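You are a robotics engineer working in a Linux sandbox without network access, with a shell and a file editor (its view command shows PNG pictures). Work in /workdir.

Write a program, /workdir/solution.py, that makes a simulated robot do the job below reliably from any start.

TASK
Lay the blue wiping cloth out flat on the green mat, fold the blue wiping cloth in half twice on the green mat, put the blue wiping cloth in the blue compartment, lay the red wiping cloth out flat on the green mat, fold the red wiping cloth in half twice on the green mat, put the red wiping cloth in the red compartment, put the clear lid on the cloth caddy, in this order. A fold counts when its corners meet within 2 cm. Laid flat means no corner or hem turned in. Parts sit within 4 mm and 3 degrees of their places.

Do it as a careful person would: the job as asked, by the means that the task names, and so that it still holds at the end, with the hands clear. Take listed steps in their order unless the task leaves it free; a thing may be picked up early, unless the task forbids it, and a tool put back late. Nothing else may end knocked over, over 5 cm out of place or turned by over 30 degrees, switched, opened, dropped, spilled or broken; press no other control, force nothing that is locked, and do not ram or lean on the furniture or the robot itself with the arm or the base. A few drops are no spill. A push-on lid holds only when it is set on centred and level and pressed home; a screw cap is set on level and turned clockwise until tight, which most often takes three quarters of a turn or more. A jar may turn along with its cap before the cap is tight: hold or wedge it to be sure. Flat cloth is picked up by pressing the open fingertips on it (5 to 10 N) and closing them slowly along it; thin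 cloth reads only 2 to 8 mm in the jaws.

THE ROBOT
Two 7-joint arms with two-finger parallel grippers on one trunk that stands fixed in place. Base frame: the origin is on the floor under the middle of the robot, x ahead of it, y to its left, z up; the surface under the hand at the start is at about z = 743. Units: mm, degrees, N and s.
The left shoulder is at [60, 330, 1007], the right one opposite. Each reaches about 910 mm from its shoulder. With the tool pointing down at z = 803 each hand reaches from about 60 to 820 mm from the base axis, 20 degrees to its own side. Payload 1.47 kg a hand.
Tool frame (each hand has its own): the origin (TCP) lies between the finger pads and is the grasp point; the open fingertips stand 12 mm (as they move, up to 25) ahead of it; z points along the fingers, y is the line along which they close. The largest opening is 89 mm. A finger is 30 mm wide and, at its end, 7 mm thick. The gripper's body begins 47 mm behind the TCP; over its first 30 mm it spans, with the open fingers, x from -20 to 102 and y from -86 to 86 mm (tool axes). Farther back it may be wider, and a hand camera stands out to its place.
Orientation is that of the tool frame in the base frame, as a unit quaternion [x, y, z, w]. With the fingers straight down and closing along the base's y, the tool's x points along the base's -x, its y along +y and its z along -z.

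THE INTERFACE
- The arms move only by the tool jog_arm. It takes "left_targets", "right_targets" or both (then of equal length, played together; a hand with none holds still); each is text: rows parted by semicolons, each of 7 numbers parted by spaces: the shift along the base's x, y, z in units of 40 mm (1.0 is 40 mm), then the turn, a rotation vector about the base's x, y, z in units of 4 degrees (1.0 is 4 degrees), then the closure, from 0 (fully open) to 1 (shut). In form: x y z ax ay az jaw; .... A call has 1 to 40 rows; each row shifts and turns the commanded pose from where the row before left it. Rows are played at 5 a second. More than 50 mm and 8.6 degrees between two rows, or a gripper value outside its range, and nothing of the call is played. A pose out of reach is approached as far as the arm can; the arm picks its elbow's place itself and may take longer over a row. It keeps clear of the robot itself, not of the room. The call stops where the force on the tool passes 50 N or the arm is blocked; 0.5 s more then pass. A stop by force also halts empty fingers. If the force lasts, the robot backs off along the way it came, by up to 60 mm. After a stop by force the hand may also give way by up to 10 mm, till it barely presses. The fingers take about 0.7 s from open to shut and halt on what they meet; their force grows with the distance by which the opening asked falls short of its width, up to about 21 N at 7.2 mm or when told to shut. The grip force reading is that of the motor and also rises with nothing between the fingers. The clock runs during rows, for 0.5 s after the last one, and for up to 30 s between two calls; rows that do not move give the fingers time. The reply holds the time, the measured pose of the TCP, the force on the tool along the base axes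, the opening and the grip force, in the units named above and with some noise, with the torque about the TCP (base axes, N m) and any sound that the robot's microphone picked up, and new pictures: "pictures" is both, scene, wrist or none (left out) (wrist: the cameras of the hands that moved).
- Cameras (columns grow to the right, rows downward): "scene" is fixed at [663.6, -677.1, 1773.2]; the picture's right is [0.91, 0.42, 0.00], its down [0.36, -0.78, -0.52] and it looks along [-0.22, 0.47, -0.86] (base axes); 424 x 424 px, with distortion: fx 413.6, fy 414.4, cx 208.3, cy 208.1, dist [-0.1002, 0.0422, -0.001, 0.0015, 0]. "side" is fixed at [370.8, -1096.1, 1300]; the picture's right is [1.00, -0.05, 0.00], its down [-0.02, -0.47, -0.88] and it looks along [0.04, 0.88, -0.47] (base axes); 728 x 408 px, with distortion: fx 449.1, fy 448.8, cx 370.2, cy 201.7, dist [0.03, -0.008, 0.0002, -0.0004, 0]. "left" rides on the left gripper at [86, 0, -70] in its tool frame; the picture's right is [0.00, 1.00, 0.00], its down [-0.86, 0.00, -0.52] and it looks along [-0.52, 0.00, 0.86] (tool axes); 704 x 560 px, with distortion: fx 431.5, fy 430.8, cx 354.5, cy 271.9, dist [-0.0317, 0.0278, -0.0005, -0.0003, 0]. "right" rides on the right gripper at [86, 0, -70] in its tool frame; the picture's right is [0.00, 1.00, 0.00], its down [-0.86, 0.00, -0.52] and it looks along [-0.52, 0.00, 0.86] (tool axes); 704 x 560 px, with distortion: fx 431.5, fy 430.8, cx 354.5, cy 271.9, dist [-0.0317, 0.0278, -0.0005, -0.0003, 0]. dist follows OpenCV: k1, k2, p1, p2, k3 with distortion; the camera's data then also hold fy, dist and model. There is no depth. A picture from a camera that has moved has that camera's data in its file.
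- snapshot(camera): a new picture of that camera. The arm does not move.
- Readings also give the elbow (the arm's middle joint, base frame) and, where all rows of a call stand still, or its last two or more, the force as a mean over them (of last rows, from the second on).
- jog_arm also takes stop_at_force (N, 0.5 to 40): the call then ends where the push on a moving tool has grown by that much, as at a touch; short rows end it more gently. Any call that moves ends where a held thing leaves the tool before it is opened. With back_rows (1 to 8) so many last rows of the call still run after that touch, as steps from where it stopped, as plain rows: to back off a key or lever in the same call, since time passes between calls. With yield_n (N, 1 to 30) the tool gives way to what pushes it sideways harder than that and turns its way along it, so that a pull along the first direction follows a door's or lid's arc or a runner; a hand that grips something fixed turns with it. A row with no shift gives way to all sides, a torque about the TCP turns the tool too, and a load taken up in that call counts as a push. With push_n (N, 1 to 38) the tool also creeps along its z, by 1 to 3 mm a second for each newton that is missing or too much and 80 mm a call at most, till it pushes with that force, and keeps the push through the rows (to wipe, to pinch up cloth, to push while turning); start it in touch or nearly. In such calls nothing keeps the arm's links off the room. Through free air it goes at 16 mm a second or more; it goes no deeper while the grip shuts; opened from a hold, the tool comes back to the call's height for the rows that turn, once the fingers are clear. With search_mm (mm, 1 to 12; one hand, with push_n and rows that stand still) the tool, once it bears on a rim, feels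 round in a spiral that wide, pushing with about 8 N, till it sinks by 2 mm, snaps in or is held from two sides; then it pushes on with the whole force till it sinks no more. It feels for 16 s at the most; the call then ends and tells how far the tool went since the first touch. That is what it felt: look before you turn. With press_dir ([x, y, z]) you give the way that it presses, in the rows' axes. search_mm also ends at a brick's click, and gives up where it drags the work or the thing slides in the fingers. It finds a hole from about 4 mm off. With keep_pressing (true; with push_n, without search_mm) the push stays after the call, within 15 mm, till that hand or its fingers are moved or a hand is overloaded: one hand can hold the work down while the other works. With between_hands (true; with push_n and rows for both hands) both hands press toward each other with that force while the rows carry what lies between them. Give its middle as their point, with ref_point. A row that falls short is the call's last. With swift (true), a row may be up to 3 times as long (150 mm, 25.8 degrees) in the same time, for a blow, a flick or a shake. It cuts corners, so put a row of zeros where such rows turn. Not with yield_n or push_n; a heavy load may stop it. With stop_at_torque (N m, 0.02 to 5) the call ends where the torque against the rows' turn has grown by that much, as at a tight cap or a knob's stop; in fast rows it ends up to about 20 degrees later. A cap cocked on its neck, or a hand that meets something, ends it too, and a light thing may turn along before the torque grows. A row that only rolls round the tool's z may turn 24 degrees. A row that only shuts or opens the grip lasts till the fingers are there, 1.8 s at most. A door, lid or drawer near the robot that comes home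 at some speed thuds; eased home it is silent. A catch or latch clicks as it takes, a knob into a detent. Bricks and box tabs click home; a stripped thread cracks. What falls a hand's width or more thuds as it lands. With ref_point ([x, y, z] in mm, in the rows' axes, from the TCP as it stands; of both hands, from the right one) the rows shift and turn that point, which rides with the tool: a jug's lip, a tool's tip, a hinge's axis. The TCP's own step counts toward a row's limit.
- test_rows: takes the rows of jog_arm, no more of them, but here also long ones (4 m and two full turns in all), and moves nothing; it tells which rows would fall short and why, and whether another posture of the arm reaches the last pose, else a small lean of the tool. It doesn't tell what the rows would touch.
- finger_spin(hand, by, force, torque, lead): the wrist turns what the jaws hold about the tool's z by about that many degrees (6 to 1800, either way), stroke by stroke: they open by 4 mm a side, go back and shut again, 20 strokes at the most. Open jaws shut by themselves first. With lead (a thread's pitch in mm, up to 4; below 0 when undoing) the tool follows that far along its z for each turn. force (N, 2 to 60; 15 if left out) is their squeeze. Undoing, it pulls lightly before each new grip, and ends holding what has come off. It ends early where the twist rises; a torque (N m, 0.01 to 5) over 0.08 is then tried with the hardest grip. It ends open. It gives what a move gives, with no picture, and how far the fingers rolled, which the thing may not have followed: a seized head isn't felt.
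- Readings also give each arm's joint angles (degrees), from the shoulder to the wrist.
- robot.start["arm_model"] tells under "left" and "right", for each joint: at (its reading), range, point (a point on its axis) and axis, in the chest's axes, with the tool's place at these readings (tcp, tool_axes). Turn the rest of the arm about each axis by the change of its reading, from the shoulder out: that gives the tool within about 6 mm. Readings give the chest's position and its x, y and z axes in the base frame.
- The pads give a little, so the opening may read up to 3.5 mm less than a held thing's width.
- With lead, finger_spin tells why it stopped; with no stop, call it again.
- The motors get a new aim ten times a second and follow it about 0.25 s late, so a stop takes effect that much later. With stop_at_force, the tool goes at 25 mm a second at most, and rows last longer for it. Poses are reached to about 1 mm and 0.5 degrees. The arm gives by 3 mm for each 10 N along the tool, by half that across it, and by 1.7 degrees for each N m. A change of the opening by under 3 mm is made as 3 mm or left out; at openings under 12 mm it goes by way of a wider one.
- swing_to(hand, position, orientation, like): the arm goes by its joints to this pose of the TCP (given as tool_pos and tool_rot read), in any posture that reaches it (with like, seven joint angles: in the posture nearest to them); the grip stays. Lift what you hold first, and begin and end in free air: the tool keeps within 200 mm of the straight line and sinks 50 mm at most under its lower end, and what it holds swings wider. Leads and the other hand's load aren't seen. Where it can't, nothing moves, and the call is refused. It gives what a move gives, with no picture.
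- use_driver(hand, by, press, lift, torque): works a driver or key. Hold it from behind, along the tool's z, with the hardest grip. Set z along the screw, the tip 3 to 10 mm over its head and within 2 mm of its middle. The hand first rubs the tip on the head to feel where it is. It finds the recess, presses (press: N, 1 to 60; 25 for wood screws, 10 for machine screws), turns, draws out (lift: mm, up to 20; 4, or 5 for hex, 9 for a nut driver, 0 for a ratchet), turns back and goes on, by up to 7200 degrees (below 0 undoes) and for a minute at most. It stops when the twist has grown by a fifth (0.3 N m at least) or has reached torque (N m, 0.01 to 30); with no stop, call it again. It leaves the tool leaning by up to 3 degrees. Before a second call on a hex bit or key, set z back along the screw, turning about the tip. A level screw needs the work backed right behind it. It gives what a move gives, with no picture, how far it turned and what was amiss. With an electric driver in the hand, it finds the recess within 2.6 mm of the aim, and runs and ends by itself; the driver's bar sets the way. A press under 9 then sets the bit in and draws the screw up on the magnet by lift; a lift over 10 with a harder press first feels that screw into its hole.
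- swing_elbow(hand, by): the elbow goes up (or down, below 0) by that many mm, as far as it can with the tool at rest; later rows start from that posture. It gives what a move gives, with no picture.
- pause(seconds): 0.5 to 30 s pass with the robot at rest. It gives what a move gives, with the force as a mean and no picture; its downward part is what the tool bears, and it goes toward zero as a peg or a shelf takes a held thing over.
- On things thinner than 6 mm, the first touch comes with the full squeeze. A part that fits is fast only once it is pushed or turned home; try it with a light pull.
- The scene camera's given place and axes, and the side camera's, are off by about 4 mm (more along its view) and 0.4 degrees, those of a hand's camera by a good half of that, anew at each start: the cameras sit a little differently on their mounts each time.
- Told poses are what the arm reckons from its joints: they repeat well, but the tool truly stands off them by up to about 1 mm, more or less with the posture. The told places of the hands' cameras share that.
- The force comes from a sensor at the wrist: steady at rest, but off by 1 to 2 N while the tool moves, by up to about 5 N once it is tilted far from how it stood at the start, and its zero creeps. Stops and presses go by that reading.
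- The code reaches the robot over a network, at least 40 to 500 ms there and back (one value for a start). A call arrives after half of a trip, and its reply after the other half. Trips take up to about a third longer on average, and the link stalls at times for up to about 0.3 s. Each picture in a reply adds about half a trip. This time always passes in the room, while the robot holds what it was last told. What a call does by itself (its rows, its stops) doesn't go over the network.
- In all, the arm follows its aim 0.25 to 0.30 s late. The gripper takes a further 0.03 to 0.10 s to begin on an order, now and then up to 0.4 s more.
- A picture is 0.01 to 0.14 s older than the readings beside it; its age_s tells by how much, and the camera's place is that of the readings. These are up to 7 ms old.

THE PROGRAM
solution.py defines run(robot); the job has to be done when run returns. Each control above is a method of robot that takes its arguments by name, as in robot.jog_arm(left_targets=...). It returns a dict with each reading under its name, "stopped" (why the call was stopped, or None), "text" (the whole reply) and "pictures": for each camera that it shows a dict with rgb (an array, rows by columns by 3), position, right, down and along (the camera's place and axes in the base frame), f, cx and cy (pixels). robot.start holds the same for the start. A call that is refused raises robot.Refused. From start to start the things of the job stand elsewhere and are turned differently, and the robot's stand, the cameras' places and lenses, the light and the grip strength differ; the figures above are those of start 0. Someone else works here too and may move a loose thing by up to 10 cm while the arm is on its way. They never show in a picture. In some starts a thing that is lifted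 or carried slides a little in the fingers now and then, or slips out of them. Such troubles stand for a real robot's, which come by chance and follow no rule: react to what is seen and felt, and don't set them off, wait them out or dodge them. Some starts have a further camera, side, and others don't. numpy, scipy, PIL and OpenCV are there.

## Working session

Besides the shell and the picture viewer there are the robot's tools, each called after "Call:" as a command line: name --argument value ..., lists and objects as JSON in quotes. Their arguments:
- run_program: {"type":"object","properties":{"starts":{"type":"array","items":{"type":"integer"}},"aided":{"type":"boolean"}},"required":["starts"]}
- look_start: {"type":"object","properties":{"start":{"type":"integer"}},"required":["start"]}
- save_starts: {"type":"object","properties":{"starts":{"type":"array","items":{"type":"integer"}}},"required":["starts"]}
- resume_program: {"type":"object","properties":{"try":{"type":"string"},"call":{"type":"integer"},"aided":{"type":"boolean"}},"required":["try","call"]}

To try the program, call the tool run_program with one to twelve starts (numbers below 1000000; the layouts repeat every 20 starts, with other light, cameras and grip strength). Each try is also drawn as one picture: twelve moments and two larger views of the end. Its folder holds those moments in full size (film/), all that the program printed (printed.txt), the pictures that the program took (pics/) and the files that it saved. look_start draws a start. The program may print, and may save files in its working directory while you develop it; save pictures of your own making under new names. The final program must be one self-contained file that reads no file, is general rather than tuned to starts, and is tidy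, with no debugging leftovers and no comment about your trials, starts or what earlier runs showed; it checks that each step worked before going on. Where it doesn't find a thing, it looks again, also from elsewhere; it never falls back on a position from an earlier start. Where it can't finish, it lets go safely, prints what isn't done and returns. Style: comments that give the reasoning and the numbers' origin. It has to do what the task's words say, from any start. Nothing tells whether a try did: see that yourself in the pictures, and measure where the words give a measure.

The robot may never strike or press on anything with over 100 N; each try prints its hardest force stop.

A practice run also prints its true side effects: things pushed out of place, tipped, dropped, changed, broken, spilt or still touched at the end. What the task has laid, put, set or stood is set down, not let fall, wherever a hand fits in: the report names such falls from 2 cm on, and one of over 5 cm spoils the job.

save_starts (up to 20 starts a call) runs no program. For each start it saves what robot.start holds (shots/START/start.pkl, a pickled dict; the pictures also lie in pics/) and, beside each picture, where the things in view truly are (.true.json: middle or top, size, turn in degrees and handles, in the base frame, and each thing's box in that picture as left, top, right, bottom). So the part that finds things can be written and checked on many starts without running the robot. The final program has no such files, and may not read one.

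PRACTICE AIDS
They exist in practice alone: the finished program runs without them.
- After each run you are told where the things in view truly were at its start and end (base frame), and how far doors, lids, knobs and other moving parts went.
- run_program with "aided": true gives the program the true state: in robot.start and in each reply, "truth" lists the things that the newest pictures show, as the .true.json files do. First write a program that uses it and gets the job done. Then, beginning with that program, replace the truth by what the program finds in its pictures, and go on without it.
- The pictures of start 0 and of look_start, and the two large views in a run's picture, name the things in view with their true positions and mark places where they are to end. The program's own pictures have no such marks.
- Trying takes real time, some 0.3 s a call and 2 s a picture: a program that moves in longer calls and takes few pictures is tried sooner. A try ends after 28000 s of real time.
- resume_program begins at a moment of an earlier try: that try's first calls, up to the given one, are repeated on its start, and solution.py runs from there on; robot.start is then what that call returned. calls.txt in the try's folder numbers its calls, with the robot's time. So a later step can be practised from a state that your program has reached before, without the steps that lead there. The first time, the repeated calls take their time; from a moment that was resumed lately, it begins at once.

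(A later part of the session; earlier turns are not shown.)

```bash
cd /workdir; cat src/b_vision.py
```

```text
# ---------------------------------------------------------------- vision

SIDE = 274.0        # a cloth's side, measured on one that lies flat
SEEN = SIDE + 7     # the same in an outline, which takes in some blur and shadow
CELL = SIDE / 4     # its white stripes part it into 4 by 4 squares
STRIPE = 5.4        # their width; each square has one along two of its sides


def project(shot, points):
    """Pixels of base-frame points; points that the lens model cannot place get -9."""
    d = np.asarray(points, float) - shot["position"]
    depth = d @ shot["along"]
    x, y = d @ shot["right"] / np.maximum(depth, 1), d @ shot["down"] / np.maximum(depth, 1)
    k1, k2, p1, p2, k3 = shot.get("dist", np.zeros(5))
    r = x * x + y * y
    gain = 1 + r * (k1 + r * (k2 + r * k3))
    u = shot["cx"] + shot["f"] * (x * gain + 2 * p1 * x * y + p2 * (r + 2 * x * x))
    v = shot["cy"] + shot.get("fy", shot["f"]) * (y * gain + p1 * (r + 2 * y * y) + 2 * p2 * x * y)
    return np.where(((depth < 1) | (r > 1.6))[..., None], -9.0, np.stack([u, v], -1))


def rays(shot, pixels):
    """Base-frame directions of pixels."""
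    lens = np.array([[shot["f"], 0, shot["cx"]], [0, shot.get("fy", shot["f"]), shot["cy"]], [0, 0, 1]])
    flat = cv2.undistortPoints(np.asarray(pixels, float).reshape(-1, 1, 2), lens,
                               np.asarray(shot.get("dist", np.zeros(5)), float))[:, 0]
    return shot["along"] + flat[:, :1] * shot["right"] + flat[:, 1:] * shot["down"]


def finger_mask(shot):
    """The part of a hand camera's picture that its own fingers cover."""
    mask = np.zeros(shot["rgb"].shape[:2], np.uint8)
    if "hand" in shot:
        tip, axes, opening = shot["hand"]
        end = 2 - tip_shortfall(opening)
        for side in (1, -1):
            # 30 mm wide, and thicker toward the knuckle than the 7 mm at the end.
            box = [[x, side * (opening / 2 + y), z] for x in (-17, 17)
                   for y, z in ((-2, end), (10, end), (-2, -62), (34, -62), (18, end - 25))]
            d = (tip + np.array(box) @ axes.T) - shot["position"]
            pixels = np.stack([d @ shot["right"], d @ shot["down"]], 1) / (d @ shot["along"])[:, None]
            pixels = pixels * shot["f"] + [shot["cx"], shot["cy"]]
            cv2.fillConvexPoly(mask, cv2.convexHull(pixels.astype(np.int32)), 1)
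    return mask


def colour_mask(rgb, colour):
    """Ratios of the channels, so that shade and exposure drop out."""
    r, g, b = (cv2.GaussianBlur(rgb.astype(np.float32), (0, 0), 0.7) + 2).transpose(2, 0, 1)
    if colour == "blue":
        return (b > 1.4 * r) & (b > 1.13 * g) & (b > 28)
    if colour == "red":
        # Green no higher than a little over blue keeps orange things out.
        return (r > 1.6 * g) & (r > 1.5 * b) & (g < 1.6 * b) & (r > 32)
    return (g > 1.25 * r) & (g > 1.08 * b) & (g > 20)


def disc(size):
    return cv2.getStructuringElement(cv2.MORPH_ELLIPSE, (size, size))


class TopView:
    """A picture laid onto a plane (level, or rising along y by `tilt`), a pixel a mm, indexed [x, y]."""

    def __init__(self, shot, centre, half=(330, 380), z=MAT_Z + 1.5, tilt=0.0):
        self.shot = shot
        self.origin = np.round(np.asarray(centre, float) - half)
        x, y = np.meshgrid(*(self.origin[i] + np.arange(2 * half[i]) for i in (0, 1)), indexing="ij")
        run, rise = np.multiply.outer(heading(tilt), y - centre[1])
        pixels = project(shot, np.stack([x, centre[1] + run, z + rise], -1)).astype(np.float32)
        self.rgb = cv2.remap(shot["rgb"], pixels, None, cv2.INTER_LINEAR)
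        free = 1 - finger_mask(shot)
        free[:1], free[-1:], free[:, :1], free[:, -1:] = 0, 0, 0, 0
        self.seen = cv2.remap(free, pixels, None, cv2.INTER_NEAREST)
        self.seen[:1], self.seen[-1:], self.seen[:, :1], self.seen[:, -1:] = 0, 0, 0, 0
        # Stripes and hems are near grey, the cloth between them is not.
        smooth = cv2.GaussianBlur(self.rgb.astype(np.float32), (0, 0), 0.8) + 2
        self.greyness = smooth.min(2) / smooth.max(2)
        self.stripes = cv2.morphologyEx(self.greyness, cv2.MORPH_TOPHAT, disc(13))

    def sample(self, layer, points):
        index = np.moveaxis(np.asarray(points, float) - self.origin, -1, 0)
        return map_coordinates(layer.astype(np.float32), index, order=1)

    def patches(self, mask, least=1500):
        """The connected parts of a mask with their holes filled, largest first."""
        mask = cv2.morphologyEx(mask.astype(np.uint8) & self.seen, cv2.MORPH_OPEN, disc(3))
        mask = cv2.morphologyEx(mask, cv2.MORPH_CLOSE, disc(11))  # bridges the 5 mm stripes
        found = cv2.findContours(mask, cv2.RETR_EXTERNAL, cv2.CHAIN_APPROX_NONE)[0]
        found = sorted((c for c in found if cv2.contourArea(c) >= least), key=cv2.contourArea)
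        return [Patch(self, c) for c in found[::-1]]

    def cloths(self, colour):
        body = colour_mask(self.rgb, colour)
        green = colour_mask(self.rgb, "green")
        # A pale hem shows only against the mat: it is what lies between the two colours.
        near = [cv2.dilate(m.astype(np.uint8), disc(13)) > 0 for m in (body, green)]
        table = cv2.morphologyEx((~body & ~green).astype(np.uint8), cv2.MORPH_OPEN, disc(13)) > 0
        return self.patches(body | (near[0] & near[1] & ~green & ~table))


class Patch:
    """An outline in a top view. It runs anticlockwise, so the inside is on its left."""

    def __init__(self, view, contour):
        self.view = view
        self.mask = np.zeros(view.seen.shape, np.uint8)
        cv2.drawContours(self.mask, [contour], -1, 1, -1)
        self.area = float(self.mask.sum())
        self.centre = np.argwhere(self.mask).mean(0) + view.origin
        points = contour[:, 0, ::-1].astype(float) + view.origin
        if np.sum(points[:, 0] * np.roll(points[:, 1], -1) - points[:, 1] * np.roll(points[:, 0], -1)) < 0:
            points = points[::-1]
        # Smoothed over the pixel steps, with a point each millimetre.
        points = sum(np.roll(points, k, 0) for k in range(-2, 3)) / 5
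        run = np.concatenate([[0], np.cumsum(np.linalg.norm(np.diff(points, axis=0), axis=1))])
        self.outline = np.stack([np.interp(np.arange(run[-1]), run, points[:, i]) for i in (0, 1)], 1)
        self.hidden = view.sample(cv2.erode(view.seen, disc(9)), self.outline) < 0.5
        self.whole = self.hidden.sum() < 12

    def box(self):
        """Smallest rectangle round it: centre, the axis nearest to x, size along and across that."""
        centre, size, angle = cv2.minAreaRect(self.outline.astype(np.float32))
        axis, size = np.array([np.cos(np.radians(angle)), np.sin(np.radians(angle))]), np.array(size)
        if abs(axis[0]) < abs(axis[1]):
            axis, size = across(axis), size[::-1]
        return np.array(centre), axis * np.sign(axis[0]), size

    def square(self):
        """Corners of a four-sided patch, where its sides meet: near left, far left, far right, near right."""
        centre, axis, size = self.box()
        local = (self.outline - centre) @ np.stack([axis, across(axis)], 1) / (size / 2)
        sides = []
        for k, sign in ((0, -1), (1, 1), (0, 1), (1, -1)):
            points = self.outline[(sign * local[:, k] > 0.6) & (abs(local[:, 1 - k]) < 0.8)]
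            sides.append(fit_line(points) if len(points) > 10 else
                         (centre + sign * size[k] / 2 * (axis, across(axis))[k], (across(axis), axis)[k]))
        return np.array([crossing(*sides[k], *sides[(k + 1) % 4]) for k in range(4)])

    def tips(self):
        """The same corners as they lie: a slack side draws its corner in from where the sides meet."""
        nearest = [np.linalg.norm(self.outline - end, axis=1).argmin() for end in self.square()]
        return np.array([crossing(*fit_line(self.stretch(i + 6, i + 30)), *fit_line(self.stretch(i - 6, i - 30)))
                         for i in nearest])

    def sides(self):
        """Left, far, right and near side, from tip to tip."""
        tips = self.tips()
        return np.linalg.norm(np.roll(tips, -1, 0) - tips, axis=1)

    def skew(self):
        """How far it is sheared from one side to the other; its diagonals differ by 1.41 times that."""
        tips = self.tips()
        return (length(tips[0] - tips[2]) - length(tips[1] - tips[3])) / np.sqrt(2)

    def flaws(self):
        """The most that a corner is cut off, and the deepest dent in a side."""
        ends = self.square()
        cut = max(np.linalg.norm(self.outline - end, axis=1).min() for end in ends)
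        depth = np.min([abs((self.outline - end) @ across(unit(side)))
                        for end, side in zip(ends, np.roll(ends, -1, 0) - ends)], 0)
        return float(cut), float(depth.max())

    def stripe(self, point, along):
        """The middle of the stripe that runs `along` within 20 mm of the point."""
        aside, run = np.arange(-20, 20.1, 0.5), np.arange(-14.0, 15.0, 2.0)
        points = point + aside[:, None, None] * across(along) + run[:, None] * along
        grey = np.median(self.view.sample(self.view.greyness, points), 1)
        peak = np.clip(grey - (np.median(grey) + grey.max()) / 2, 1e-9, None)
        return point + peak @ aside / peak.sum() * across(along)

    def wide_hem(self, way):
        """Of the hems toward `way` and away from it, one is a full stripe wide: the way to that one."""
        offset, whites = self.outline - self.centre, []
        between = abs(offset @ across(way)) < 0.35 * np.ptp(offset @ across(way))
        for side in (way, -way):
            edge = self.outline[between & (offset @ side > 0)]
            grey = self.view.sample(self.view.greyness, edge - np.arange(-1.0, 11.0)[:, None, None] * side)
            whites.append(np.median(np.clip(grey - grey[-1], 0, None).sum(0)))
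        return way if whites[0] > whites[1] else -way

    def halfway(self, point, along):
        """The cloth's middle line near the point: the edge of the middle stripe toward the wide hem."""
        return self.stripe(point, along) + STRIPE / 2 * self.wide_hem(across(along))

    def stretch(self, first, last):
        return self.outline[np.arange(first, last, 1 if last > first else -1) % len(self.outline)]

    def plain_round(self, point):
        """How far from the point the nearest stripe is, hems apart; 15 stray pixels do not count."""
        inner = cv2.erode(self.mask & self.view.seen, disc(15)) > 0
        marks = np.argwhere(inner & (self.view.stripes > 0.13)) + self.view.origin
        return min([CELL, *np.sort(np.linalg.norm(marks - point, axis=1))[15:16]])

    def corners(self):
        """The outline's sharp outward bends."""
        ahead, behind = (np.roll(self.outline, k, 0) - self.outline for k in (-22, 22))
        angle = np.degrees(np.arctan2(ahead[:, 0] * behind[:, 1] - ahead[:, 1] * behind[:, 0],
                                      (ahead * behind).sum(1))) % 360
        least = np.min([np.roll(angle, k) for k in range(-20, 21)], 0)
        return [Corner(self, i) for i in np.flatnonzero((angle == least) & (angle < 135))
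                if not self.hidden[i]]

    def hems(self):
        """Long straight runs of the outline from an own corner: (doubt, first end, last end)."""
        corners, found = self.corners(), []
        for corner in corners:
            for sense in (1, -1) if corner.doubt < 4 else ():
                points = self.stretch(corner.index, corner.index + sense * int(SEEN + 25))
                hidden = self.hidden[(corner.index + sense * np.arange(len(points))) % len(self.hidden)]
                run = 0
                for k in range(60, len(points), 4):
                    bow = abs((points[:k] - points[0]) @ across(unit(points[k] - points[0]))).max()
                    bend = unit(points[k] - points[k - 12]) @ unit(points[k] - points[0])
                    if bow > 16 or bend < 0.8 or hidden[k]:
                        break
                    run = k
                end, doubt = points[run], 5.0
                for other in corners:
                    if length(other.place - points[run]) < 14:
                        end, doubt = other.place, min(other.doubt, 5.0)
                missing = SEEN - length(end - corner.place)
                if -14 < missing < 75:
                    found.append((corner.doubt + doubt + abs(missing) / 7, *(corner.place, end)[::sense]))
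        return found

    def foothold(self, wish, ridge, opening, room=24):
        """The place nearest to `wish` where both open fingertips stand on the cloth."""
        shifts = np.mgrid[-room:room + 1:2, -room:room + 1:2].reshape(2, -1).T
        shifts = shifts[np.argsort(np.linalg.norm(shifts, axis=1))]
        cover = []
        for side in (1, -1):
            sole = [u * ridge + side * (opening / 2 + v) * across(ridge)
                    for u in np.linspace(-14, 14, 8) for v in (1, 4, 7)]
            cover.append(self.view.sample(self.mask, wish + shifts[:, None] + np.array(sole)).mean(1))
        cover = np.minimum(*cover)
        return wish + shifts[np.argmax(cover >= min(0.85, cover.max()))]


def fit_line(points):
    """Middle and direction (first to last) of points."""
    middle = points.mean(0)
    way = np.linalg.svd(points - middle, full_matrices=False)[2][0]
    return middle, way * np.sign(way @ (points[-1] - points[0]))


def crossing(a, way_a, b, way_b):
    return a + way_a * np.linalg.lstsq(np.stack([way_a, -way_b], 1), b - a, rcond=None)[0][0]


class Corner:
    """A bend of a cloth's outline, and how much it looks like one of the cloth's own corners."""

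    def __init__(self, patch, index):
        self.index = index
        self.place = patch.outline[index]
        (a, self.ahead), (b, self.behind) = (fit_line(patch.stretch(index + 6 * s, index + 48 * s)) for s in (1, -1))
        self.inward = unit(self.ahead + self.behind)
        meet = crossing(a, self.ahead, b, self.behind)
        if abs(self.ahead @ self.behind) < 0.77 and length(meet - self.place) < 8:
            self.place = meet
        near = patch.stretch(index - 10, index + 11)
        bend = np.degrees(np.arccos(np.clip(unit(near[0] - near[10]) @ unit(near[20] - near[10]), -1, 1)))
        # An own corner is sharp and a whole cell from any stripe; no other place is more than half a cell.
        self.doubt = (CELL - patch.plain_round(self.place)) / 11 + max(0.0, bend - 90) / 28


LID = np.array([366.0, 184.0])  # the lid and the caddy's rim, measured in top views
RIM_Z = TABLE_Z + 50            # this and the lid's heights were measured by touch
SEAT_Z = RIM_Z - 7              # the lid stands on a 7 mm lip, which goes down inside the rim
PLATE = 10.0                    # the lid's top over the foot of that lip
KNOB = 30.0                     # the middle of its knob's head over the same; it is as wide


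def fit_rim(view, centre, turns, search):
    """Centre and turn of the lid-sized rectangle with the sharpest edges near a guess."""
    light = np.log(view.rgb.astype(np.float32).mean(2) + 8)
    seen, best = cv2.erode(view.seen, disc(9)), (-1.0, centre, 0.0)
    for turn in turns:
        axes, score, middle = (heading(turn), across(heading(turn))), 1.0, np.array(centre, float)
        for k, (out, along) in enumerate((axes, axes[::-1])):
            # Both edges are searched a little farther than `search`, as the size is known to 2 mm.
            deep = np.arange(-search - 3, search + 3.5, 0.5)
            run = np.linspace(-0.4, 0.4, 40) * LID[1 - k]
            edges = []
            for side in (1, -1):
                points = centre + (side * LID[k] / 2 + deep)[:, None, None] * out + run[:, None] * along
                step = view.sample(light, points + out) - view.sample(light, points - out)
                edges.append(abs(np.median(step * view.sample(seen, points), 1)))
            pairs = np.sqrt(np.outer(*edges)) * (abs(deep[:, None] - deep) <= 3)
            i, j = np.unravel_index(pairs.argmax(), pairs.shape)
            score, middle = score * np.sqrt(pairs[i, j]), middle + (deep[i] + deep[j]) / 2 * out
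        best = max(best, (score, middle, float(turn)), key=lambda b: b[0])
    return best[1], best[2], best[0]


def knobs_in(view):
    """Places that look like the lid's knob: 30 mm wide with a dark outline (its top may shine)."""
    light = np.log(view.rgb.astype(np.float32).max(2) + 40)
    radius = np.hypot(*np.mgrid[-30:31, -30:31])
    sector = np.degrees(np.arctan2(*np.mgrid[-30:31, -30:31])) % 360 // 45

    def mean(layer, k, low, high):
        part = ((sector == k) & (radius > low) & (radius < high)).astype(np.float32)
        return cv2.filter2D(layer, -1, part / part.sum())

    # The outline has to show all the way round, which rules out edges and corners of dark things.
    darkest = cv2.erode(light, disc(5))
    contrast = np.min([mean(light, k, 21, 27) - mean(darkest, k, 12, 15) for k in range(8)], 0)
    contrast *= cv2.erode(view.seen, disc(55))
    peaks = np.argwhere((contrast == cv2.dilate(contrast, disc(41))) & (contrast > 0.42))  # a knob has 0.6 or more
    ways, reach = np.stack([heading(a) for a in range(0, 360, 10)]), np.arange(11.0, 20.0, 0.25)
    for peak in sorted(peaks, key=lambda p: -contrast[tuple(p)])[:3]:
        place = peak + view.origin
        for _ in range(2):
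            rise = np.gradient(view.sample(light, place + reach[:, None, None] * ways), axis=0)
            place = place + 2 * (reach[rise.argmax(0)] @ ways) / len(ways)
        yield place, contrast[tuple(peak)]


def caddy_in(shot, near):
    """Centre and turn of the open caddy, or None."""
    view = TopView(shot, near, (330, 260), RIM_Z)
    floors = [view.patches(colour_mask(view.rgb, colour), 12000) for colour in ("blue", "red")]
    pairs = [(a.box()[0], b.box()[0]) for a in floors[0] for b in floors[1] if 130 < length(a.centre - b.centre) < 200]
    if not pairs:
        return None
    blue, red = pairs[0]
    turn = (np.degrees(np.arctan2(*(red - blue)[::-1])) + 90) % 180 - 90
    # The floors lie deeper than the rim, so they seem nearer to the camera's foot than they are.
    eye = shot["position"]
    centre = eye[:2] + ((blue + red) / 2 - eye[:2]) * (eye[2] - MAT_Z) / (eye[2] - RIM_Z)
    centre, turn, _ = fit_rim(view, centre, turn + np.arange(-5, 5.1, 0.25), 7)
    return np.array([*centre, turn])


def lid_in(shot, near):
    """Centre, turn and tilt of the lid: on the table, on the caddy, or leaning on it; or None."""
    best = (0.02, None)  # in log light its edges step by 0.1 or more, the knob's outline by 0.6
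    # Leaning on the caddy's long wall, it is tilted by 16 degrees at least and 33 at most.
    for foot, tilt in ((TABLE_Z, 0), (SEAT_Z + 3, 0), *((TABLE_Z + 92 * heading(t)[1], t) for t in (18, 24, 30))):
        upright, back = heading(tilt)
        for knob, contrast in knobs_in(TopView(shot, near, (250, 220), foot + KNOB * upright)):
            centre = knob + [0, (KNOB - PLATE) * back]
            view = TopView(shot, centre, (220, 220), foot + PLATE * upright, tilt)
            turn = fit_rim(view, centre, np.arange(-45, 45, 1.5), 5)[1]
            turn, sharpness = fit_rim(view, centre, turn + np.arange(-1.5, 1.6, 0.25), 5)[1:]
            best = max(best, (sharpness * contrast, np.array([*centre, turn, tilt])), key=lambda b: b[0])
    return best[1]
```

```bash
cd /workdir; cat src/c_cloth.py
```

```text
# ---------------------------------------------------------------- handling cloth

HELD = 1.0          # shut jaws read 0, a pinch of cloth 1.5 or more
DOUBLE = 3.5        # one layer reads 3.2 at most, two read 3.7 or more
DROP = SIDE - 45    # a cloth hangs this far from pinches at its hem
CLEAR = 14.0        # a hem is carried this much over a ramp's top: dragged the wrong way, it would tuck


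def yaw_along(hand, way):
    """The yaw that puts the camera on the side `way`, or the nearest that the wrist allows."""
    low, high = YAW_RANGE[hand]
    middle = (low + high) / 2
    yaw = np.degrees(np.arctan2(-way[1], -way[0]))
    return float(np.clip(middle + (yaw - middle + 180) % 360 - 180, low, high))


def ramp(drop, doubt, shallow=4.0):
    """Travel and height of a hand that lays down a cloth that hangs by drop +- doubt.

    A hem tucks under if the cloth is stood on it. So the way falls by only 1 in `shallow`
    while the hem may be touching down. It never gets steeper than 1 in 1, for then the
    hand would pay out more cloth than it covers ground, and that makes a pleat.
    """
    rod = drop - doubt
    points = [(0.0, drop + doubt)]
    for z, run in ((rod - 6, shallow), (0.8 * rod - 5, 2.0), (35.0, 1.0), (30.0, 3.0)):
        points.append((points[-1][0] + run * (points[-1][1] - z), z))
    return points


def roll_for(yaw, way, lean):
    """The roll that makes the fingertips trail by `lean` when the hand goes along `way`."""
    return lean * np.sign(np.array([-np.sin(np.radians(yaw)), np.cos(np.radians(yaw))]) @ way)


class Handling:
    """What the hands can do with a cloth: pinch, hang, stretch, lay down, let go."""

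    def __init__(self, arms):
        self.arms = arms

    def touch(self, poses, press):
        """Set the fingertips down on the cloth; returns poses that push by `press`."""
        arms, down = self.arms, {}
        for h, p in poses.items():
            # Fingertips on cloth stand 2 mm over what it lies on; leaning ones stand on a corner.
            corner = abs(arms.frame(h, p)[1][2, :2]) @ [15, p[6] / 2 + 5]
            down[h] = changed(p, (0, 0, 2 + corner - tip_shortfall(p[6]) - GIVE * press))
        arms.travel({h: changed(p, (0, 0, 14 + GIVE * press)) for h, p in down.items()})
        zero = {h: arms.force(h)[2] for h in poses}
        for _ in range(7):
            arms.move(down, 8.0, hold=1)
            push = {h: arms.force(h)[2] - zero[h] for h in poses}
            down = {h: changed(down[h], (0, 0, GIVE * (f - press) - 0.7 * (f < 1))) for h, f in push.items()}
            if all(max(1.0, 0.8 * press - 1.5) <= f <= press + 6 for h, f in push.items()):
                return down
        raise Trouble("the fingertips do not come to rest on the cloth")

    def closing(self, p, pace):
        """Poses that shut the fingers by `pace` mm a row, with their tips at one height.

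        Openings under 12 mm go by way of a wider one, so the steps end at 13. The slight
        turns keep the rows at their pace: a row that only shuts waits for the fingers.
        """
        along = orientation(*p[3:6])[:, 2]
        widths = [*np.linspace(p[6], 13, int(p[6] / pace)), 0, 0, 0]
        return [changed(p, (tip_shortfall(w) - tip_shortfall(p[6])) * along, opening=w, yaw=p[3] + 0.6 * (k % 2))
                for k, w in enumerate(widths, 1)]

    def pinch(self, holds, opening=36.0, press=4.0, floor=MAT_Z, pace=9.0):
        """Press the open fingertips on the cloth, close them along it, and lift a little.

        A narrow, light pinch takes the top layer alone; by a fold, a firm one takes both.
        """
        poses = {h: pose(xy, floor, yaw, opening) for h, (xy, yaw) in holds.items()}
        ways = {h: self.closing(p, pace) for h, p in self.touch(poses, press).items()}
        self.arms.move({h: way + [changed(way[-1], (0, 0, up)) for up in (8, 20)] for h, way in ways.items()})
        self.check_holds(holds)

    def scoop(self, hand, edge, inward, yaw):
        """Take all layers of a fold: one fingertip stands on the stack, the other sweeps the fold up to it."""
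        # The outer finger starts 8 mm off the cloth, and the roll brings it down to the mat.
        opening = V["deep"] + 8
        p = changed(pose(edge + (opening / 2 - 8) * inward, MAT_Z + 2, yaw, opening), roll=roll_for(yaw, -inward, V["sroll"]))
        p = self.touch({hand: p}, V["spress"])[hand]
        jaw = orientation(*p[3:6])[:, 1]
        jaw *= np.sign(jaw[:2] @ inward)
        self.arms.move({hand: [changed(q, (opening - q[6]) / 2 * jaw) for q in self.closing(p, 6.0)]})
        self.check_holds([hand])

    def check_holds(self, hands):
        for h in hands:
            if self.arms.width(h) < HELD:
                raise Trouble("the %s hand holds no cloth" % h)

    def let_go(self, hands, opening=40.0):
        """Open where the hands are; rise slowly until the fingers are off the cloth."""
        self.arms.move({h: [changed(self.arms.pose[h], (0, 0, up), opening=opening)
                            for up in (1, 2, 10, 90)] for h in hands})

    def spread(self, hands, way):
        """Undo a pinch at a hem: open while pressing, and draw the hem out along `way`."""
        ways = {}
        for h in hands:
            p = changed(self.arms.pose[h], z=MAT_Z + 2 - GIVE * V["spread"])
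            # The rear finger all but stands on the cloth, while the front one takes the hem along.
            ways[h] = [p] + [changed(p, (*((w / 2 + V["draw"] * w / 44) * np.asarray(way)), -tip_shortfall(w)), opening=w)
                             for w in (13.0, 21.0, 29.0, 37.0, 44.0, 44.0)]
            ways[h] += [changed(ways[h][-1], (0, 0, up)) for up in (8, 90)]
        self.arms.move(ways)

    def slip_off(self, hands, way):
        """Let go of a fold with leaning fingers: forward first, or they would flick it back."""
        self.arms.move({h: [changed(self.arms.pose[h], (*(u * np.asarray(way)), up), opening=18.0)
                            for u, up in ((1, 1), (3, 2), (14, 5), (30, 14), (36, 80))] for h in hands})

    def stretch(self):
        """Part the hands until the cloth is taut; returns how far apart they may stay."""
        arms = self.arms
        line = unit((arms.pose["left"] - arms.pose["right"])[:2])
        arms.move({h: changed(arms.pose[h], (*(90 * OUTWARD[h] * line), 30)) for h in HANDS},
                  3.7, stop_at_force=3.5)
        self.check_holds(HANDS)
        # The stop comes 0.25 s late, which is about 4 mm for each hand.
        return length((arms.pose["left"] - arms.pose["right"])[:2]) - 8

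    def carry_pair(self, middle, z, span, yaws=None, lean=0.0):
        """Lift a cloth by both hands, `span` apart, to hang along y.

        The hands turn with the line between them, unless their yaws are given.
        """
        arms = self.arms
        left, right = arms.pose["left"][:2], arms.pose["right"][:2]
        here, turn = (left + right) / 2, np.arctan2(*(left - right))
        yaws = yaws or {h: arms.pose[h][3] + np.degrees(turn) for h in HANDS}
        # A camera between the hands needs 200 mm of span and two need 240; else their hands lean apart.
        inward = [h for h in HANDS if abs(yaws[h]) < 180]
        pitch = {h: np.clip(0.6 * (160 + 40 * len(inward) - span), 0, 28) * (h in inward) for h in HANDS}
        ways = {h: [] for h in HANDS}
        for part, rise in ((0.0, 0.08), (0.2, 0.6), (0.45, 0.92), (0.75, 1.0), (1.0, 1.0)):
            line = np.array([np.sin(turn * (1 - part)), np.cos(turn * (1 - part))])
            for h in HANDS:
                p = arms.pose[h]
                to = pose(here + part * (middle - here) + OUTWARD[h] * span / 2 * line, p[2] + rise * (z - p[2]),
                          p[3] + part * (yaws[h] - p[3]), 0.0, min(1.0, 0.5 + rise) * pitch[h])
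                ways[h].append(changed(to, roll=part * roll_for(yaws[h], (1, 0), lean)))
        arms.move(ways, 46.0, hold=2)
        self.check_holds(HANDS)

    def lay(self, hands, way, points, land=2.0, step=28.0, back=12.0):
        """Draw a hanging cloth down along `way` by a ramp of (travel, height) points."""
        arms, way = self.arms, np.asarray(way, float)
        # Going back while landing leaves slack, so that the held part is not pulled under.
        end = points[-1][0]
        points = [*points, (end - back / 3, 22), (end - back * 2 / 3, 16), (end - back, land + 4), (end - back, land)]
        arms.move({h: [changed(arms.pose[h], (*(u * way), 0), z=MAT_Z + z) for u, z in points]
                   for h in hands}, step)
        self.check_holds(hands)
```

```bash
cd /workdir; head -c 29000 src/d_job.py
```

```text
# ---------------------------------------------------------------- the job

LOOK_YAW = {"left": 90.0, "right": -150.0}
V = dict(spread=5.0, draw=8.0, back=0.0, hstep=40.0, lean1=35.0, land1=12.0, taut1=3.0, w=38.0, lean=30.0, land=14.0, tail=60.0,
         zb=24.0, up=12.0, taut=0.0, shallow=3.0, deep=35.0, sroll=6.0, spress=4.0, slack=9.0, skew=8.0, pitch=-20.0, short=0.0, regrip=0)
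FAR = -0.012             # a hanging cloth ends in a corner: each mm from the hold lessens a bend's doubt
OPEN = 0.72 * SEEN ** 2  # ridges and a pleat cover up a quarter at most; more is a flap


class Job:
    def __init__(self, robot):
        self.robot = robot
        self.arms = Arms(robot)
        self.hands = Handling(self.arms)
        self.mat = None
        self.places = {}
        self.hint = (np.zeros(2), 0.0)  # a place, and the doubt that each mm away from it adds to a corner

    # ---- looking

    def aside(self, hand):
        """Where a hand waits outside the other's view of the mat."""
        return pose((self.mat[0] - 60, self.mat[1] + 380 * OUTWARD[hand]), 900, self.arms.pose[hand][3], 40.0)

    def make_room(self, hand):
        """Send the other hand aside if it is not there yet."""
        goal = self.aside(OTHER[hand])
        if length((goal - self.arms.pose[OTHER[hand]])[:3]) > 20:
            self.arms.travel({OTHER[hand]: goal})

    def look(self, hand, xy, height=420.0, alone=False, yaw=None):
        """A top view round xy. The other hand steps aside unless this one moves `alone`."""
        goals = {hand: look_pose(xy, height, LOOK_YAW[hand] if yaw is None else yaw)}
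        if not alone:
            goals[OTHER[hand]] = self.aside(OTHER[hand])
        self.arms.travel(goals)
        return TopView(self.arms.picture(hand), xy)

    def mat_from(self, hand, yaw):
        view = self.look(hand, self.mat, yaw=yaw)
        return view.patches(colour_mask(view.rgb, "green"), 15000)[0]

    def find_mat(self):
        guess = np.array([480.0, 0.0])
        views = [TopView(shot, guess, (400, 500)) for shot in self.robot.start["pictures"].values()]
        seen = [p for v in views for p in v.patches(colour_mask(v.rgb, "green"), 15000)]
        self.mat = max(seen, key=lambda p: p.area).centre if seen else guess
        for _ in range(3):
            first, guess = self.mat_from("right", -85.0), self.mat
            self.mat, _, self.mat_size = first.box()
            if length(self.mat - guess) < 40:
                break
        # A camera's error on its mount turns with the hand: looks from two sides tell it from the mat's place.
        mats = first, self.mat_from("right", -205.0), self.mat_from("left", 100.0)
        axes = [np.array([m.view.shot["right"], m.view.shot["down"]])[:, :2].T for m in mats]
        error = np.linalg.solve(axes[0] - axes[1], mats[0].box()[0] - mats[1].box()[0])
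        self.mat = self.mat - axes[0] @ error
        self.arms.camera_error = {"right": error, "left": np.linalg.solve(axes[2], mats[2].box()[0] - self.mat)}
        print("mats", [(m.box()[0].round(1), m.box()[2].round(1)) for m in mats])
        # The cloth is worked on a little toward the robot, where both hands reach all of it.
        self.middle = self.mat + [-12.0, np.clip(-0.1 * self.mat[1], -8, 8)]
        self.caddy = self.mat + [0, -300]

    def cloth_in(self, view, colour):
        """The cloth on the table; the caddy's floors and things beyond the table have its colour too."""
        found = [p for p in view.cloths(colour) if p.area > 6000 and p.centre[1] > self.mat[1] - 200
                 and p.centre[0] > self.mat[0] - 260 and length(p.centre - self.mat) < 560]
        return min(found, key=lambda p: length(p.centre - self.mat), default=None)

    def find_cloth(self, colour, height=420.0):
        """Look where the cloth was last seen or laid, then all over the table."""
        search = self.mat + np.array([(0, 300), (0, 0), (200, 300), (0, 480), (220, 0)])
        for place in [self.places.get(colour, search[0]), *search]:
            for _ in range(3):
                hand = "left" if place[1] > self.mat[1] + 120 else "right"
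                cloth = self.cloth_in(self.look(hand, place, height), colour)
                if cloth is None:
                    break
                off, place = length(cloth.centre - place), cloth.centre
                self.places[colour] = place
                if cloth.whole and off < 150 or off < 30:
                    break
            if cloth is not None:
                return cloth
        raise Trouble("the %s cloth is not in view" % colour)

    def held_cloth(self, colour, hand, xy):
        cloth = self.cloth_in(self.look(hand, xy, 380.0, alone=True), colour)
        if cloth is None:
            raise Trouble("the %s cloth is not where it was laid" % colour)
        return cloth

    # ---- laying flat

    def floor(self, xy):
        return MAT_Z if (abs(xy - self.mat) < self.mat_size / 2 + 15).all() else TABLE_Z

    def corner_hold(self, hand, cloth, corner, edge):
        """Place and yaw for a pinch at a corner, its ridge along the edge that leaves by `edge`.

        26 mm in from that edge, the outer fingertip just stands on the hem. As in a pair
        of hands, the left hand has its camera over the edge, the right one away from it.
        """
        side = corner.ahead + corner.behind
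        inward = across(edge) * np.sign(across(edge) @ side)
        spot = cloth.foothold(corner.place + 20 * edge + 28 * inward, edge, 36.0)
        return spot, yaw_along(hand, OUTWARD[hand] * edge)

    def next_hold(self, hand, cloth):
        """The best corner for this hand while the other one holds on, or None."""
        arms, options = self.arms, []
        held = arms.pose[OTHER[hand]][:2]
        for corner in cloth.corners():
            toward = unit(held - corner.place)
            for edge in (corner.ahead, corner.behind):
                spot, yaw = self.corner_hold(hand, cloth, corner, edge)
                # A corner that lies in line with the hands is the one that was just let go.
                fresh = self.released is None or length(spot - self.released) > 70
                if fresh and arms.reaches(hand, spot) and all(
                        arms.gap({hand: pose(spot, MAT_Z + up, yaw, 36.0)}) > 8 for up in (0, 35, 70, 100)):
                    doubt = corner.doubt + FAR * length(held - corner.place)
                    options.append((doubt - edge @ toward / 2 + abs(yaw - PAIR_YAW[hand]) / 180, spot, yaw))
        return min(options, key=lambda o: o[0])[1:] if options else None

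    def trail(self, colour, cloth):
        """Lift a heap by its best corner and draw it out long over the mat; returns how far it hung."""
        arms, hands = self.arms, self.hands
        corners = [c for c in cloth.corners() if arms.reaches("left", c.place + 33 * c.inward)]
        if not corners:
            raise Trouble("no corner of the %s cloth is within reach" % colour)
        corner = min(corners, key=lambda c: c.doubt + self.hint[1] * length(c.place - self.hint[0]))
        self.make_room("left")
        edge = max((corner.ahead, corner.behind), key=lambda e: abs(e[1]))
        spot = self.corner_hold("left", cloth, corner, edge)[0]
        hands.pinch({"left": (spot, yaw_for("left", edge, 90.0))}, floor=self.floor(spot))
        self.places[colour] = self.middle
        held, spot = arms.pose["left"], self.mat + [0, 40]
        side_look = pose(spot - [45, 250], MAT_Z + 160, -100.0, 89.0, 85.0)
        arms.move({"left": [changed(held, z=MAT_Z + 200), pose(spot, MAT_Z + 375, PAIR_YAW["left"])]})
        arms.move({"right": [changed(side_look, pitch=50.0), side_look]})
        hands.check_holds(["left"])
        drop = hanging_length(arms.picture("right"), arms.tip("left"), colour, self.mat)
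        way, lane = ramp(drop, 18), self.mat + [-90, -160]
        arms.move({"left": pose(lane, MAT_Z + way[0][1] + CLEAR, PAIR_YAW["left"]),
                   "right": pose(lane - [0, 330], MAT_Z + 240, -120.0, 89.0, LOOK_PITCH)}, hold=2)
        hands.lay(["left"], (0, 1), way, land=8.0, step=34.0)
        self.hint = (arms.pose["left"][:2].copy(), FAR)
        self.places[colour] = self.hint[0] - [0, drop / 2]
        return drop

    def lay_pair(self, way, points, span, yaws=None, step=34.0, back=12.0):
        """Lay a cloth from both hands so that it would lie in the middle of the mat."""
        # The way begins no nearer than 185 mm, where the hands would meet the arms' feet.
        start = max(self.middle[0] + (80 - points[-1][0]) * way, 185.0)
        self.hands.carry_pair(np.array([start, self.middle[1]]), MAT_Z + points[0][1] + CLEAR, span, yaws)
        self.hands.lay(HANDS, (way, 0), points, step=step, back=back)
        self.hint = (np.array([self.arms.pose['left'][0], self.middle[1]]), 0.0)

    def unfurl(self, colour, cloth):
        """Open a heap so that a hem lies free.

        Drawn out by one corner, it ends in the opposite one. Laid down from these two it is
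        a triangle, whose tip is a third corner; from that and its neighbour it falls open.
        """
        arms, hands = self.arms, self.hands
        # From a corner it hangs by 280 mm or more; else the next lift goes by the tip that trails now.
        if self.trail(colour, cloth) < 268:
            return hands.let_go(["left"])
        cloth, self.released = self.held_cloth(colour, "right", arms.pose["left"][:2] - [0, 250]), None
        # Pinches at the ends of an edge are 200 to 250 apart, those across the cloth 240 to 370.
        for hand, way, edge in (("right", 1, 238), ("left", -1, 255), ("right", 1, 255)):
            if not self.take_corner(hand, colour, cloth):
                break
            span = hands.stretch()
            print("span %.0f" % span)
            if span < 150:
                raise Trouble("the hands hold the cloth too near together")
            self.lay_pair(way, ramp(172, 24) if span > edge else ramp(DROP, 16), span, PAIR_YAW)
            self.places[colour] = self.middle
            if span <= edge:
                break
            free = OTHER[hand]
            self.released = arms.pose[free][:2]
            hands.let_go([free])
            arms.raise_elbows([hand])
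            cloth = self.held_cloth(colour, free, self.middle + [-20 * way, 40 * OUTWARD[free]])
        hands.let_go([h for h in HANDS if arms.pose[h][6] == 0])

    def take_corner(self, hand, colour, cloth):
        """Pinch one layer at the best free corner; a miss or a double pinch is tried anew."""
        arms, press = self.arms, 4.0
        for tries_left in (2, 1, 0):
            hold = self.next_hold(hand, cloth)
            if hold is None:
                break
            try:
                self.hands.pinch({hand: hold}, press=press, floor=self.floor(hold[0]))
                if arms.width(hand) < DOUBLE or not tries_left:
                    return True
                # The pinch has raised the upper layer from the lower one, which a lighter one leaves lying.
                press = 2.5
                arms.move({hand: changed(arms.pose[hand], (*(25 * unit(hold[0] - cloth.centre)), -8))})
                self.hands.let_go([hand])
            except Trouble:
                if arms.pose[hand][6] > 0 or arms.width(hand) >= HELD:
                    raise
                press = 8.0
            cloth = self.held_cloth(colour, hand, hold[0] + 0.2 * (hold[0] - arms.pose[OTHER[hand]][:2]))
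        return False

    def hem_holds(self, cloth, ways=(1, -1)):
        """The best two pinches on one hem, and the side (1 far, -1 near) that it has to go to."""
        arms, options = self.arms, []
        for doubt, first, last in cloth.hems():
            edge = unit(last - first)
            spots = [cloth.foothold(end + 22 * s * edge + 30 * across(edge), edge, 36.0, 40)
                     for end, s in ((first, 1), (last, -1))]
            # The cloth has to trail on the side that it lies on now, or the held hem turns over.
            for way in ways:
                spot = dict(zip(("right", "left"), spots[::way]))
                turn = np.degrees(np.arctan2(*(way * edge)))
                if abs(turn) > 105 or not all(arms.reaches(h, spot[h]) for h in HANDS):
                    continue
                for rank, ends in enumerate(((90, -270), (90, -90), (270, -90), (270, -270))):
                    yaws = {h: end - turn for h, end in zip(HANDS, ends)}
                    if (all(YAW_RANGE[h][0] <= yaws[h] <= YAW_RANGE[h][1] for h in HANDS)
                            and arms.gap({h: pose(spot[h], MAT_Z, yaws[h], 36.0) for h in HANDS}) > 10):
                        options.append((doubt + abs(turn) / 45 + rank / 4, {h: (spot[h], yaws[h]) for h in HANDS}, way))
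        return min(options, key=lambda o: o[0])[1:] if options else (None, None)

    def lay_by_hem(self, holds, way):
        """Take a hem by both ends and lay the cloth down anew; the rest falls open."""
        self.hands.pinch(holds, press=5.0, floor=min(self.floor(xy) for xy, _ in holds.values()))
        self.lay_pair(way, ramp(DROP - 3, 14), length(holds["left"][0] - holds["right"][0]) - 1, step=V["hstep"], back=V["back"])
        self.hands.spread(HANDS, (way, 0))

    def on_mat(self, cloth):
        return bool((abs(cloth.outline - self.mat) < self.mat_size / 2 + 3).all())

    def is_flat(self, cloth):
        """Nothing turned in; and so little slack or shear that the first fold will meet."""
        if not (cloth.whole and self.on_mat(cloth) and cloth.area > OPEN and abs(cloth.box()[1][1]) < 0.3):
            return False
        sides, (cut, dent) = cloth.sides(), cloth.flaws()
        return (cut < 11 and dent < 14 and sides.max() > SIDE - 10
                and np.ptp(sides) < V["slack"] and abs(cloth.skew()) < V["skew"])

    def lay_flat(self, colour, ways=(1, -1)):
        cloth, misses = self.find_cloth(colour), 0
        for _ in range(14):
            if self.is_flat(cloth):
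                return cloth
            holds, way = self.hem_holds(cloth, ways)
            if holds is None or misses > 1:
                self.unfurl(colour, cloth)
                cloth, misses = self.find_cloth(colour), 0
            else:
                self.lay_by_hem(holds, way)
                self.places[colour] = self.middle
                cloth = self.find_cloth(colour)
                misses += cloth.area < OPEN
            ways = (1, -1)
        raise Trouble("the %s cloth does not come flat" % colour)

    # ---- folding

    def fold_first(self, cloth):
        """Lift the cloth along its middle line, so that the halves hang together, and lay it down."""
        hands, ends = self.hands, cloth.square()
        left, right = (ends[0] + ends[1]) / 2, (ends[2] + ends[3]) / 2
        line = unit(right - left)
        left, right = (cloth.halfway(p, line) for p in (left + 23 * line, right - 23 * line))
        line = unit(right - left)
        hands.pinch({"left": (left, yaw_along("left", line)), "right": (right, yaw_along("right", line))}, press=7.0)
        points = ramp(SIDE / 2 - 10, 10, 3.0)
        end = np.clip(500, self.mat[0] - 25, self.mat[0] + 55)
        hands.carry_pair(np.array([end - points[-1][0], self.middle[1]]), MAT_Z + points[0][1] + CLEAR,
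                         length(right - left) + V["taut1"], lean=V["lean1"])
        hands.lay(HANDS, (1, 0), points, land=V["land1"], step=24.0, back=0.0)
        hands.slip_off(HANDS, (1, 0))
        return np.array([end - 50, self.middle[1]])

    def take_ridge(self, strip):
        """Hold a strip across its middle; returns the hands at its far and its near side.

        Only by the crease does a pinch take both layers. It raises them into a ridge, and the
        other hand takes that in the air. The hands lean apart to find room so close together.
        """
        arms, ends = self.arms, strip.square()
        crease, hems = (ends[1] + ends[2]) / 2, (ends[0] + ends[3]) / 2
        line = unit(crease - hems)
        crease, hems = (strip.halfway(p, line) for p in (crease - 29 * line, hems + 27 * line))
        line = unit(crease - hems)
        crease, hems = crease + 11 * line, hems - 3 * line
        # The far side goes to the hand whose shoulder is nearer.
        far, near = HANDS if self.mat[1] > 20 else HANDS[::-1]
        ridge = pose(hems, MAT_Z + V["zb"], yaw_along(near, -line), 60.0, V["pitch"])
        arms.travel({near: changed(ridge, (*(-90 * line), 56)), far: pose(crease, TRAVEL_Z, yaw_along(far, line), V["w"])})
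        self.hands.pinch({far: (crease, yaw_along(far, line))}, V["w"], 10.0, MAT_Z + 1, pace=6.0)
        arms.shift([far], (0, 0, V["up"]), pitch=V["pitch"])
        arms.move({near: [changed(ridge, (*(-10 * line), 46)), ridge]}, 25.0)
        for lower in (0, 7, 14):
            shut = [changed(ridge, (0, 0, -lower), opening=w, yaw=ridge[3] + 0.6 * (k % 2))
                    for k, w in enumerate((60, 45, 30, 20, 13, 0, 0, 0))]
            arms.move({near: shut}, 20.0)
            print("     ridge", lower, arms.width(far), arms.width(near))
            if arms.width(near) > DOUBLE:
                break
        self.hands.check_holds(HANDS)
        if V["regrip"]:
            p = changed(arms.pose[far], z=arms.pose[near][2])
            arms.move({far: [changed(arms.pose[far], opening=60.0)] * 2 + [changed(p, opening=w, yaw=p[3] + 0.6 * (k % 2))
                       for k, w in enumerate((60, 45, 30, 20, 13, 0, 0, 0))]}, 20.0)
        return far, near

    def fold_second(self, strip):
        """The same across the strip, laid toward the caddy."""
        arms, hands = self.arms, self.hands
        far, near = self.take_ridge(strip)
        span = length((arms.pose[far] - arms.pose[near])[:2]) + V["taut"]
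        rise = arms.pose[far][2] - arms.pose[near][2]
        points = ramp(SIDE / 2 - 1.15 * (16 + V["up"] - V["zb"] + V["w"] / 2 - 7) - 4, 12, V["shallow"])
        # A last, low stretch draws the bottom layer straight.
        points += [(points[-1][0] + 0.7 * V["tail"], 20.0), (points[-1][0] + V["tail"], V["land"])]
        end = np.array([arms.pose[far][0] - span / 2, self.mat[1] - 45 + V["short"]])
        upright, forward = heading(V["lean"])
        ways = {}
        for h, side, up in ((far, 1, rise), (near, -1, 0.0)):
            yaw, z = yaw_along(h, (side, 0)), MAT_Z + points[0][1] + CLEAR
            start = pose(end + [side * span / 2, points[-1][0] - up * forward], z + up * upright, yaw, 0.0, V["pitch"])
            ways[h] = [changed(arms.pose[h], z=z + up), changed(start, roll=roll_for(yaw, (0, -1), V["lean"]))]
        arms.move(ways, 32.0, hold=3)
        hands.check_holds(HANDS)
        self.draw_packet(ways, points)
        hands.slip_off(HANDS, (0, -1))
        arms.move({far: changed(arms.pose[far], (60, 0, 30)), near: changed(arms.pose[near], (-60, 0, 30))})
        return end + [0, 55]

    def draw_packet(self, ways, points):
        self.arms.move({h: [changed(way[-1], (0, -u, z - points[0][1] - CLEAR)) for u, z in points] for h, way in ways.items()}, 24.0)
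        self.hands.check_holds(HANDS)

    # ---- stowing

    def find_compartment(self, colour):
        """Centre and axis of a compartment's coloured floor, and a view of it from straight above."""
        for shift, height in (((0, 0), 330), ((0, 0), 480), ((0, -120), 480)):
            place = self.caddy[:2] + [-90 if colour == "blue" else 90, 0] + shift
            for _ in range(3):
                view = self.look("right", place, height)
                floors = [p for p in view.patches(colour_mask(view.rgb, colour), 22000) if p.area < 36000
                          and length(p.centre - place) < 200]
                if not floors:
                    break
                centre, axis, _ = floors[0].box()
                if height == 330 and length(centre - place) < 25:
                    return centre, axis, view
                place, height = centre, 330
        raise Trouble("the %s compartment is not in view" % colour)

    def carry_in(self, packet, centre, axis):
        """Take the packet by its last fold and draw it over the rim into the compartment."""
        arms, hands, ends = self.arms, self.hands, packet.square()
        back, line = (ends[2] + ends[3]) / 2, unit(ends[2] - ends[3])
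        hands.scoop("right", back, across(line), yaw_along("right", line))
        print("     scoop", arms.width("right"))
        tail = length((ends[0] + ends[1]) / 2 - back) - V["deep"]
        inward = -across(axis)
        wall, end = centre - 88 * inward, tail + 26
        way = [pose(wall + u * inward, MAT_Z + z, yaw_along("right", axis)) for u, z in
               ((-55, tail + 35), (0, tail + 12), (0.4 * tail, 46 + 0.35 * tail), (0.8 * tail, 60),
                (end - 10, 42), (end, 24), (end, 11))]
        arms.move({"right": [changed(arms.pose["right"], z=way[0][2]), way[0]]}, 30.0, hold=1)
        hands.check_holds(["right"])
        arms.move({"right": way[1:]}, 16.0)
        hands.check_holds(["right"])
        arms.move({"right": [changed(way[-1], (*(u * inward), up), opening=20.0)
                             for u, up in ((1, 0), (3, 1), (12, 6), (14, 30), (10, 110))]})

    def take_back(self, colour, spot):
        """Draw a cloth out of the caddy, onto the mat."""
        self.hands.pinch({"right": (spot, -180.0)}, 44.0, 7.0, MAT_Z + 6)
        self.arms.shift(["right"], z=MAT_Z + 330)
        self.places[colour] = self.middle
        self.set_down()

    # ---- the lid

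    def locate(self, name, place, finder):
        """What `finder` tells of a rigid thing. Two looks from opposite sides cancel the camera's error."""
        self.make_room("right")
        for shift, height in (((0, 0), 350), ((0, 0), 480), ((130, -60), 480), ((-90, -60), 480), ((0, 120), 480)):
            finds, aim = [], place + shift
            for _ in range(5):
                # The first look is from the side that the wrist is turned to already.
                yaw = -270.0 if (self.arms.pose["right"][3] < -180) != bool(finds) else -90.0
                self.arms.travel({"right": look_pose(aim, height, yaw)})
                found = finder(self.arms.picture("right"), aim)
                if found is None:
                    break
                centred = height == 350 and length(found[:2] - aim) < (18 if finds else 45)
                finds, aim, height = finds + [found] if centred else [], found[:2], 350
                if len(finds) == 2:
                    return np.mean(finds, 0)
        raise Trouble("the %s is not to be found" % name)

    def feel_down(self, p, lowest):
        """Go down from the pose p to the first touch; returns the fingertips' height there."""
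        self.arms.travel({"right": p})
        if not self.arms.move({"right": changed(p, z=lowest)}, 5.0, stop_at_force=4.0):
            return lowest
        return self.arms.tip("right")[2] + tip_shortfall(p[6])

    def take_lid(self, lid, foot):
        """Grip the knob as deep as the lid allows; the lid's foot is no higher than `foot`."""
        arms = self.arms
        # The fingers close along the lid's length, so that its long ends cannot dip.
        above = pose(lid, foot + 46, lid[2] - 90, 60.0, lid[3])
        top = self.feel_down(above, TABLE_Z)
        # Shutting fingers grow longer, so the tips are set 2 mm over the lid as they will be then.
        arms.move({"right": [changed(above, z=top + 2), changed(above, z=top + 2, opening=0.0)]}, hold=3)
        print('grip', top, arms.width('right'))
        if abs(arms.width("right") - KNOB) > 4:
            raise Trouble("the knob is not in the fingers")

    def set_lid(self, place, foot):
        """Carry the lid low to a place (x, y, turn) and set it down with its foot at that height."""
        arms = self.arms
        held = arms.pose["right"]
        # 16 mm over the rim leave room for a lid that sinks in the fingers.
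        over = pose(place, max(RIM_Z + 28, held[2] + 20), place[2] - 90)
        arms.move({"right": [changed(held, z=over[2]), over]}, 30.0, hold=1)
        if abs(arms.width("right") - KNOB) > 4:
            raise Trouble("the lid has slipped")
        over = changed(over, (*(place[:2] - arms.tip("right")[:2]), 0))
        arms.move({"right": changed(over, z=foot + PLATE - 6)}, 3.0, stop_at_force=4.0)
        print('touch', (arms.tip('right') - [*place[:2], foot + PLATE + 2]).round(1))
        self.release_lid()

    def release_lid(self):
        p = changed(self.arms.pose["right"], z=self.arms.tip("right")[2], opening=60.0)
        self.arms.move({"right": [p, p, p, changed(p, (0, 0, 45))]})

    def jiggle_lid(self, caddy):
        """Push the knob 4 mm each way between loose fingers: the lip drops in as it passes its seat."""
        for turn in (caddy[2], caddy[2] - 90):
            over = pose(caddy, RIM_Z + 50, turn - 90, 60.0)
            self.feel_down(over, RIM_Z + PLATE + 4)
            loose = changed(self.arms.pose["right"], opening=KNOB + 5)
            way = [changed(loose, (*(u * heading(turn)), 0)) for u in (0, 0, 6.5, 6.5, -6.5, -6.5, 0)]
            self.arms.move({"right": way + [changed(loose, opening=60.0), over]}, 4.5)

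    def lid_is_home(self, caddy):
        """A lid that is not in its seat has its lip on the rim, 7 mm higher, at one of two opposite corners."""
        corner = 150 * heading(caddy[2]) + 60 * across(heading(caddy[2]))
        tops = [self.feel_down(pose(caddy[:2] + s * corner, RIM_Z + 18, caddy[2] - 90), RIM_Z - 3) for s in (1, -1)]
        self.arms.shift(["right"], z=TRAVEL_Z + 10)
        print('tops', tops)
        return all(abs(top - SEAT_Z - PLATE) < 3 for top in tops)

    def close_caddy(self):
        place, spare = self.caddy[:2] + [40, -240], None
        for _ in range(7):
            lid = self.locate("lid", place, lid_in)
            print('lid', lid.round(1), _thing(self.arms, 'clear lid'))
            try:
                if spare is not None and (abs(lid[:2] - self.caddy[:2]) < LID - 5).all():
                    # It lies wrong on the caddy, or leans on it: back to the table, to begin anew.
                    self.take_lid(lid, RIM_Z)
                    self.set_lid(spare, TABLE_Z)
                else:
                    spare = lid if spare is None else spare
                    self.caddy = self.locate("caddy", self.caddy[:2], caddy_in)
                    self.take_lid(lid, TABLE_Z)
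                    self.set_lid(self.caddy, SEAT_Z)
                    for _ in range(2):
                        if self.lid_is_home(self.caddy):
                            return
                        self.jiggle_lid(self.caddy)
                    if self.lid_is_home(self.caddy):
                        return
            except Trouble:
                fail()
                self.release_lid()
            place = self.arms.pose["right"][:2].copy()
        raise Trouble("the lid is not on the caddy")

    # ---- when a step fails

    def set_down(self):
        """Set down what the hands hold, over the mat, and open them."""
        arms = self.arms
        holding = [h for h in HANDS if arms.pose[h][6] == 0 and arms.width(h) >= HELD]
        for h in set(HANDS) - set(holding):
            if arms.pose[h][2] < TRAVEL_Z - 15:
                self.hands.let_go([h])
            arms.travel({h: self.aside(h)})
        if holding:
            here = np.mean([arms.pose[h][:3] for h in holding], 0)
            # Going down on a slope draws the cloth out long instead of heaping it up.
            shift = self.middle - here[:2]
            shift += unit(shift) * np.clip(here[2] - MAT_Z + 70 - length(shift), 0, 120)
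            arms.move({h: changed(arms.pose[h], (*shift, 0), z=MAT_Z + 14, roll=0.0) for h in holding}, 30.0)
            self.hands.let_go(holding)
            self.hint = (here[:2] + shift, FAR)

    def recover(self):
        """Get the hands free; where the way to the mat is barred, they go straight down and open."""
        arms = self.arms
        for step in (self.set_down, arms.raise_elbows, self.set_down):
            try:
                step()
            except Trouble:
                fail()
                continue
            if step == self.set_down:
                return
        for h in HANDS:
            try:
                if arms.pose[h][6] == 0 and arms.width(h) >= HELD:
                    arms.move({h: changed(arms.pose[h], z=MAT_Z + 14)}, 20.0, stop_at_force=6.0)
                self.hands.let_go([h])
            except Trouble:
                fail()


def hanging_length(shot, top, colour, mat):
    """How far a cloth hangs below the point `top`, in a picture from the side."""
    sideways = unit(np.cross([0, 0, 1], top - shot["position"]))
    down, aside = np.mgrid[0:top[2] - MAT_Z, -130:131].astype(float)
    points = top + aside[..., None] * sideways - down[..., None] * np.array([0, 0, 1.0])
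    rgb = cv2.remap(shot["rgb"], project(shot, points).astype(np.float32), None, cv2.INTER_LINEAR)
```

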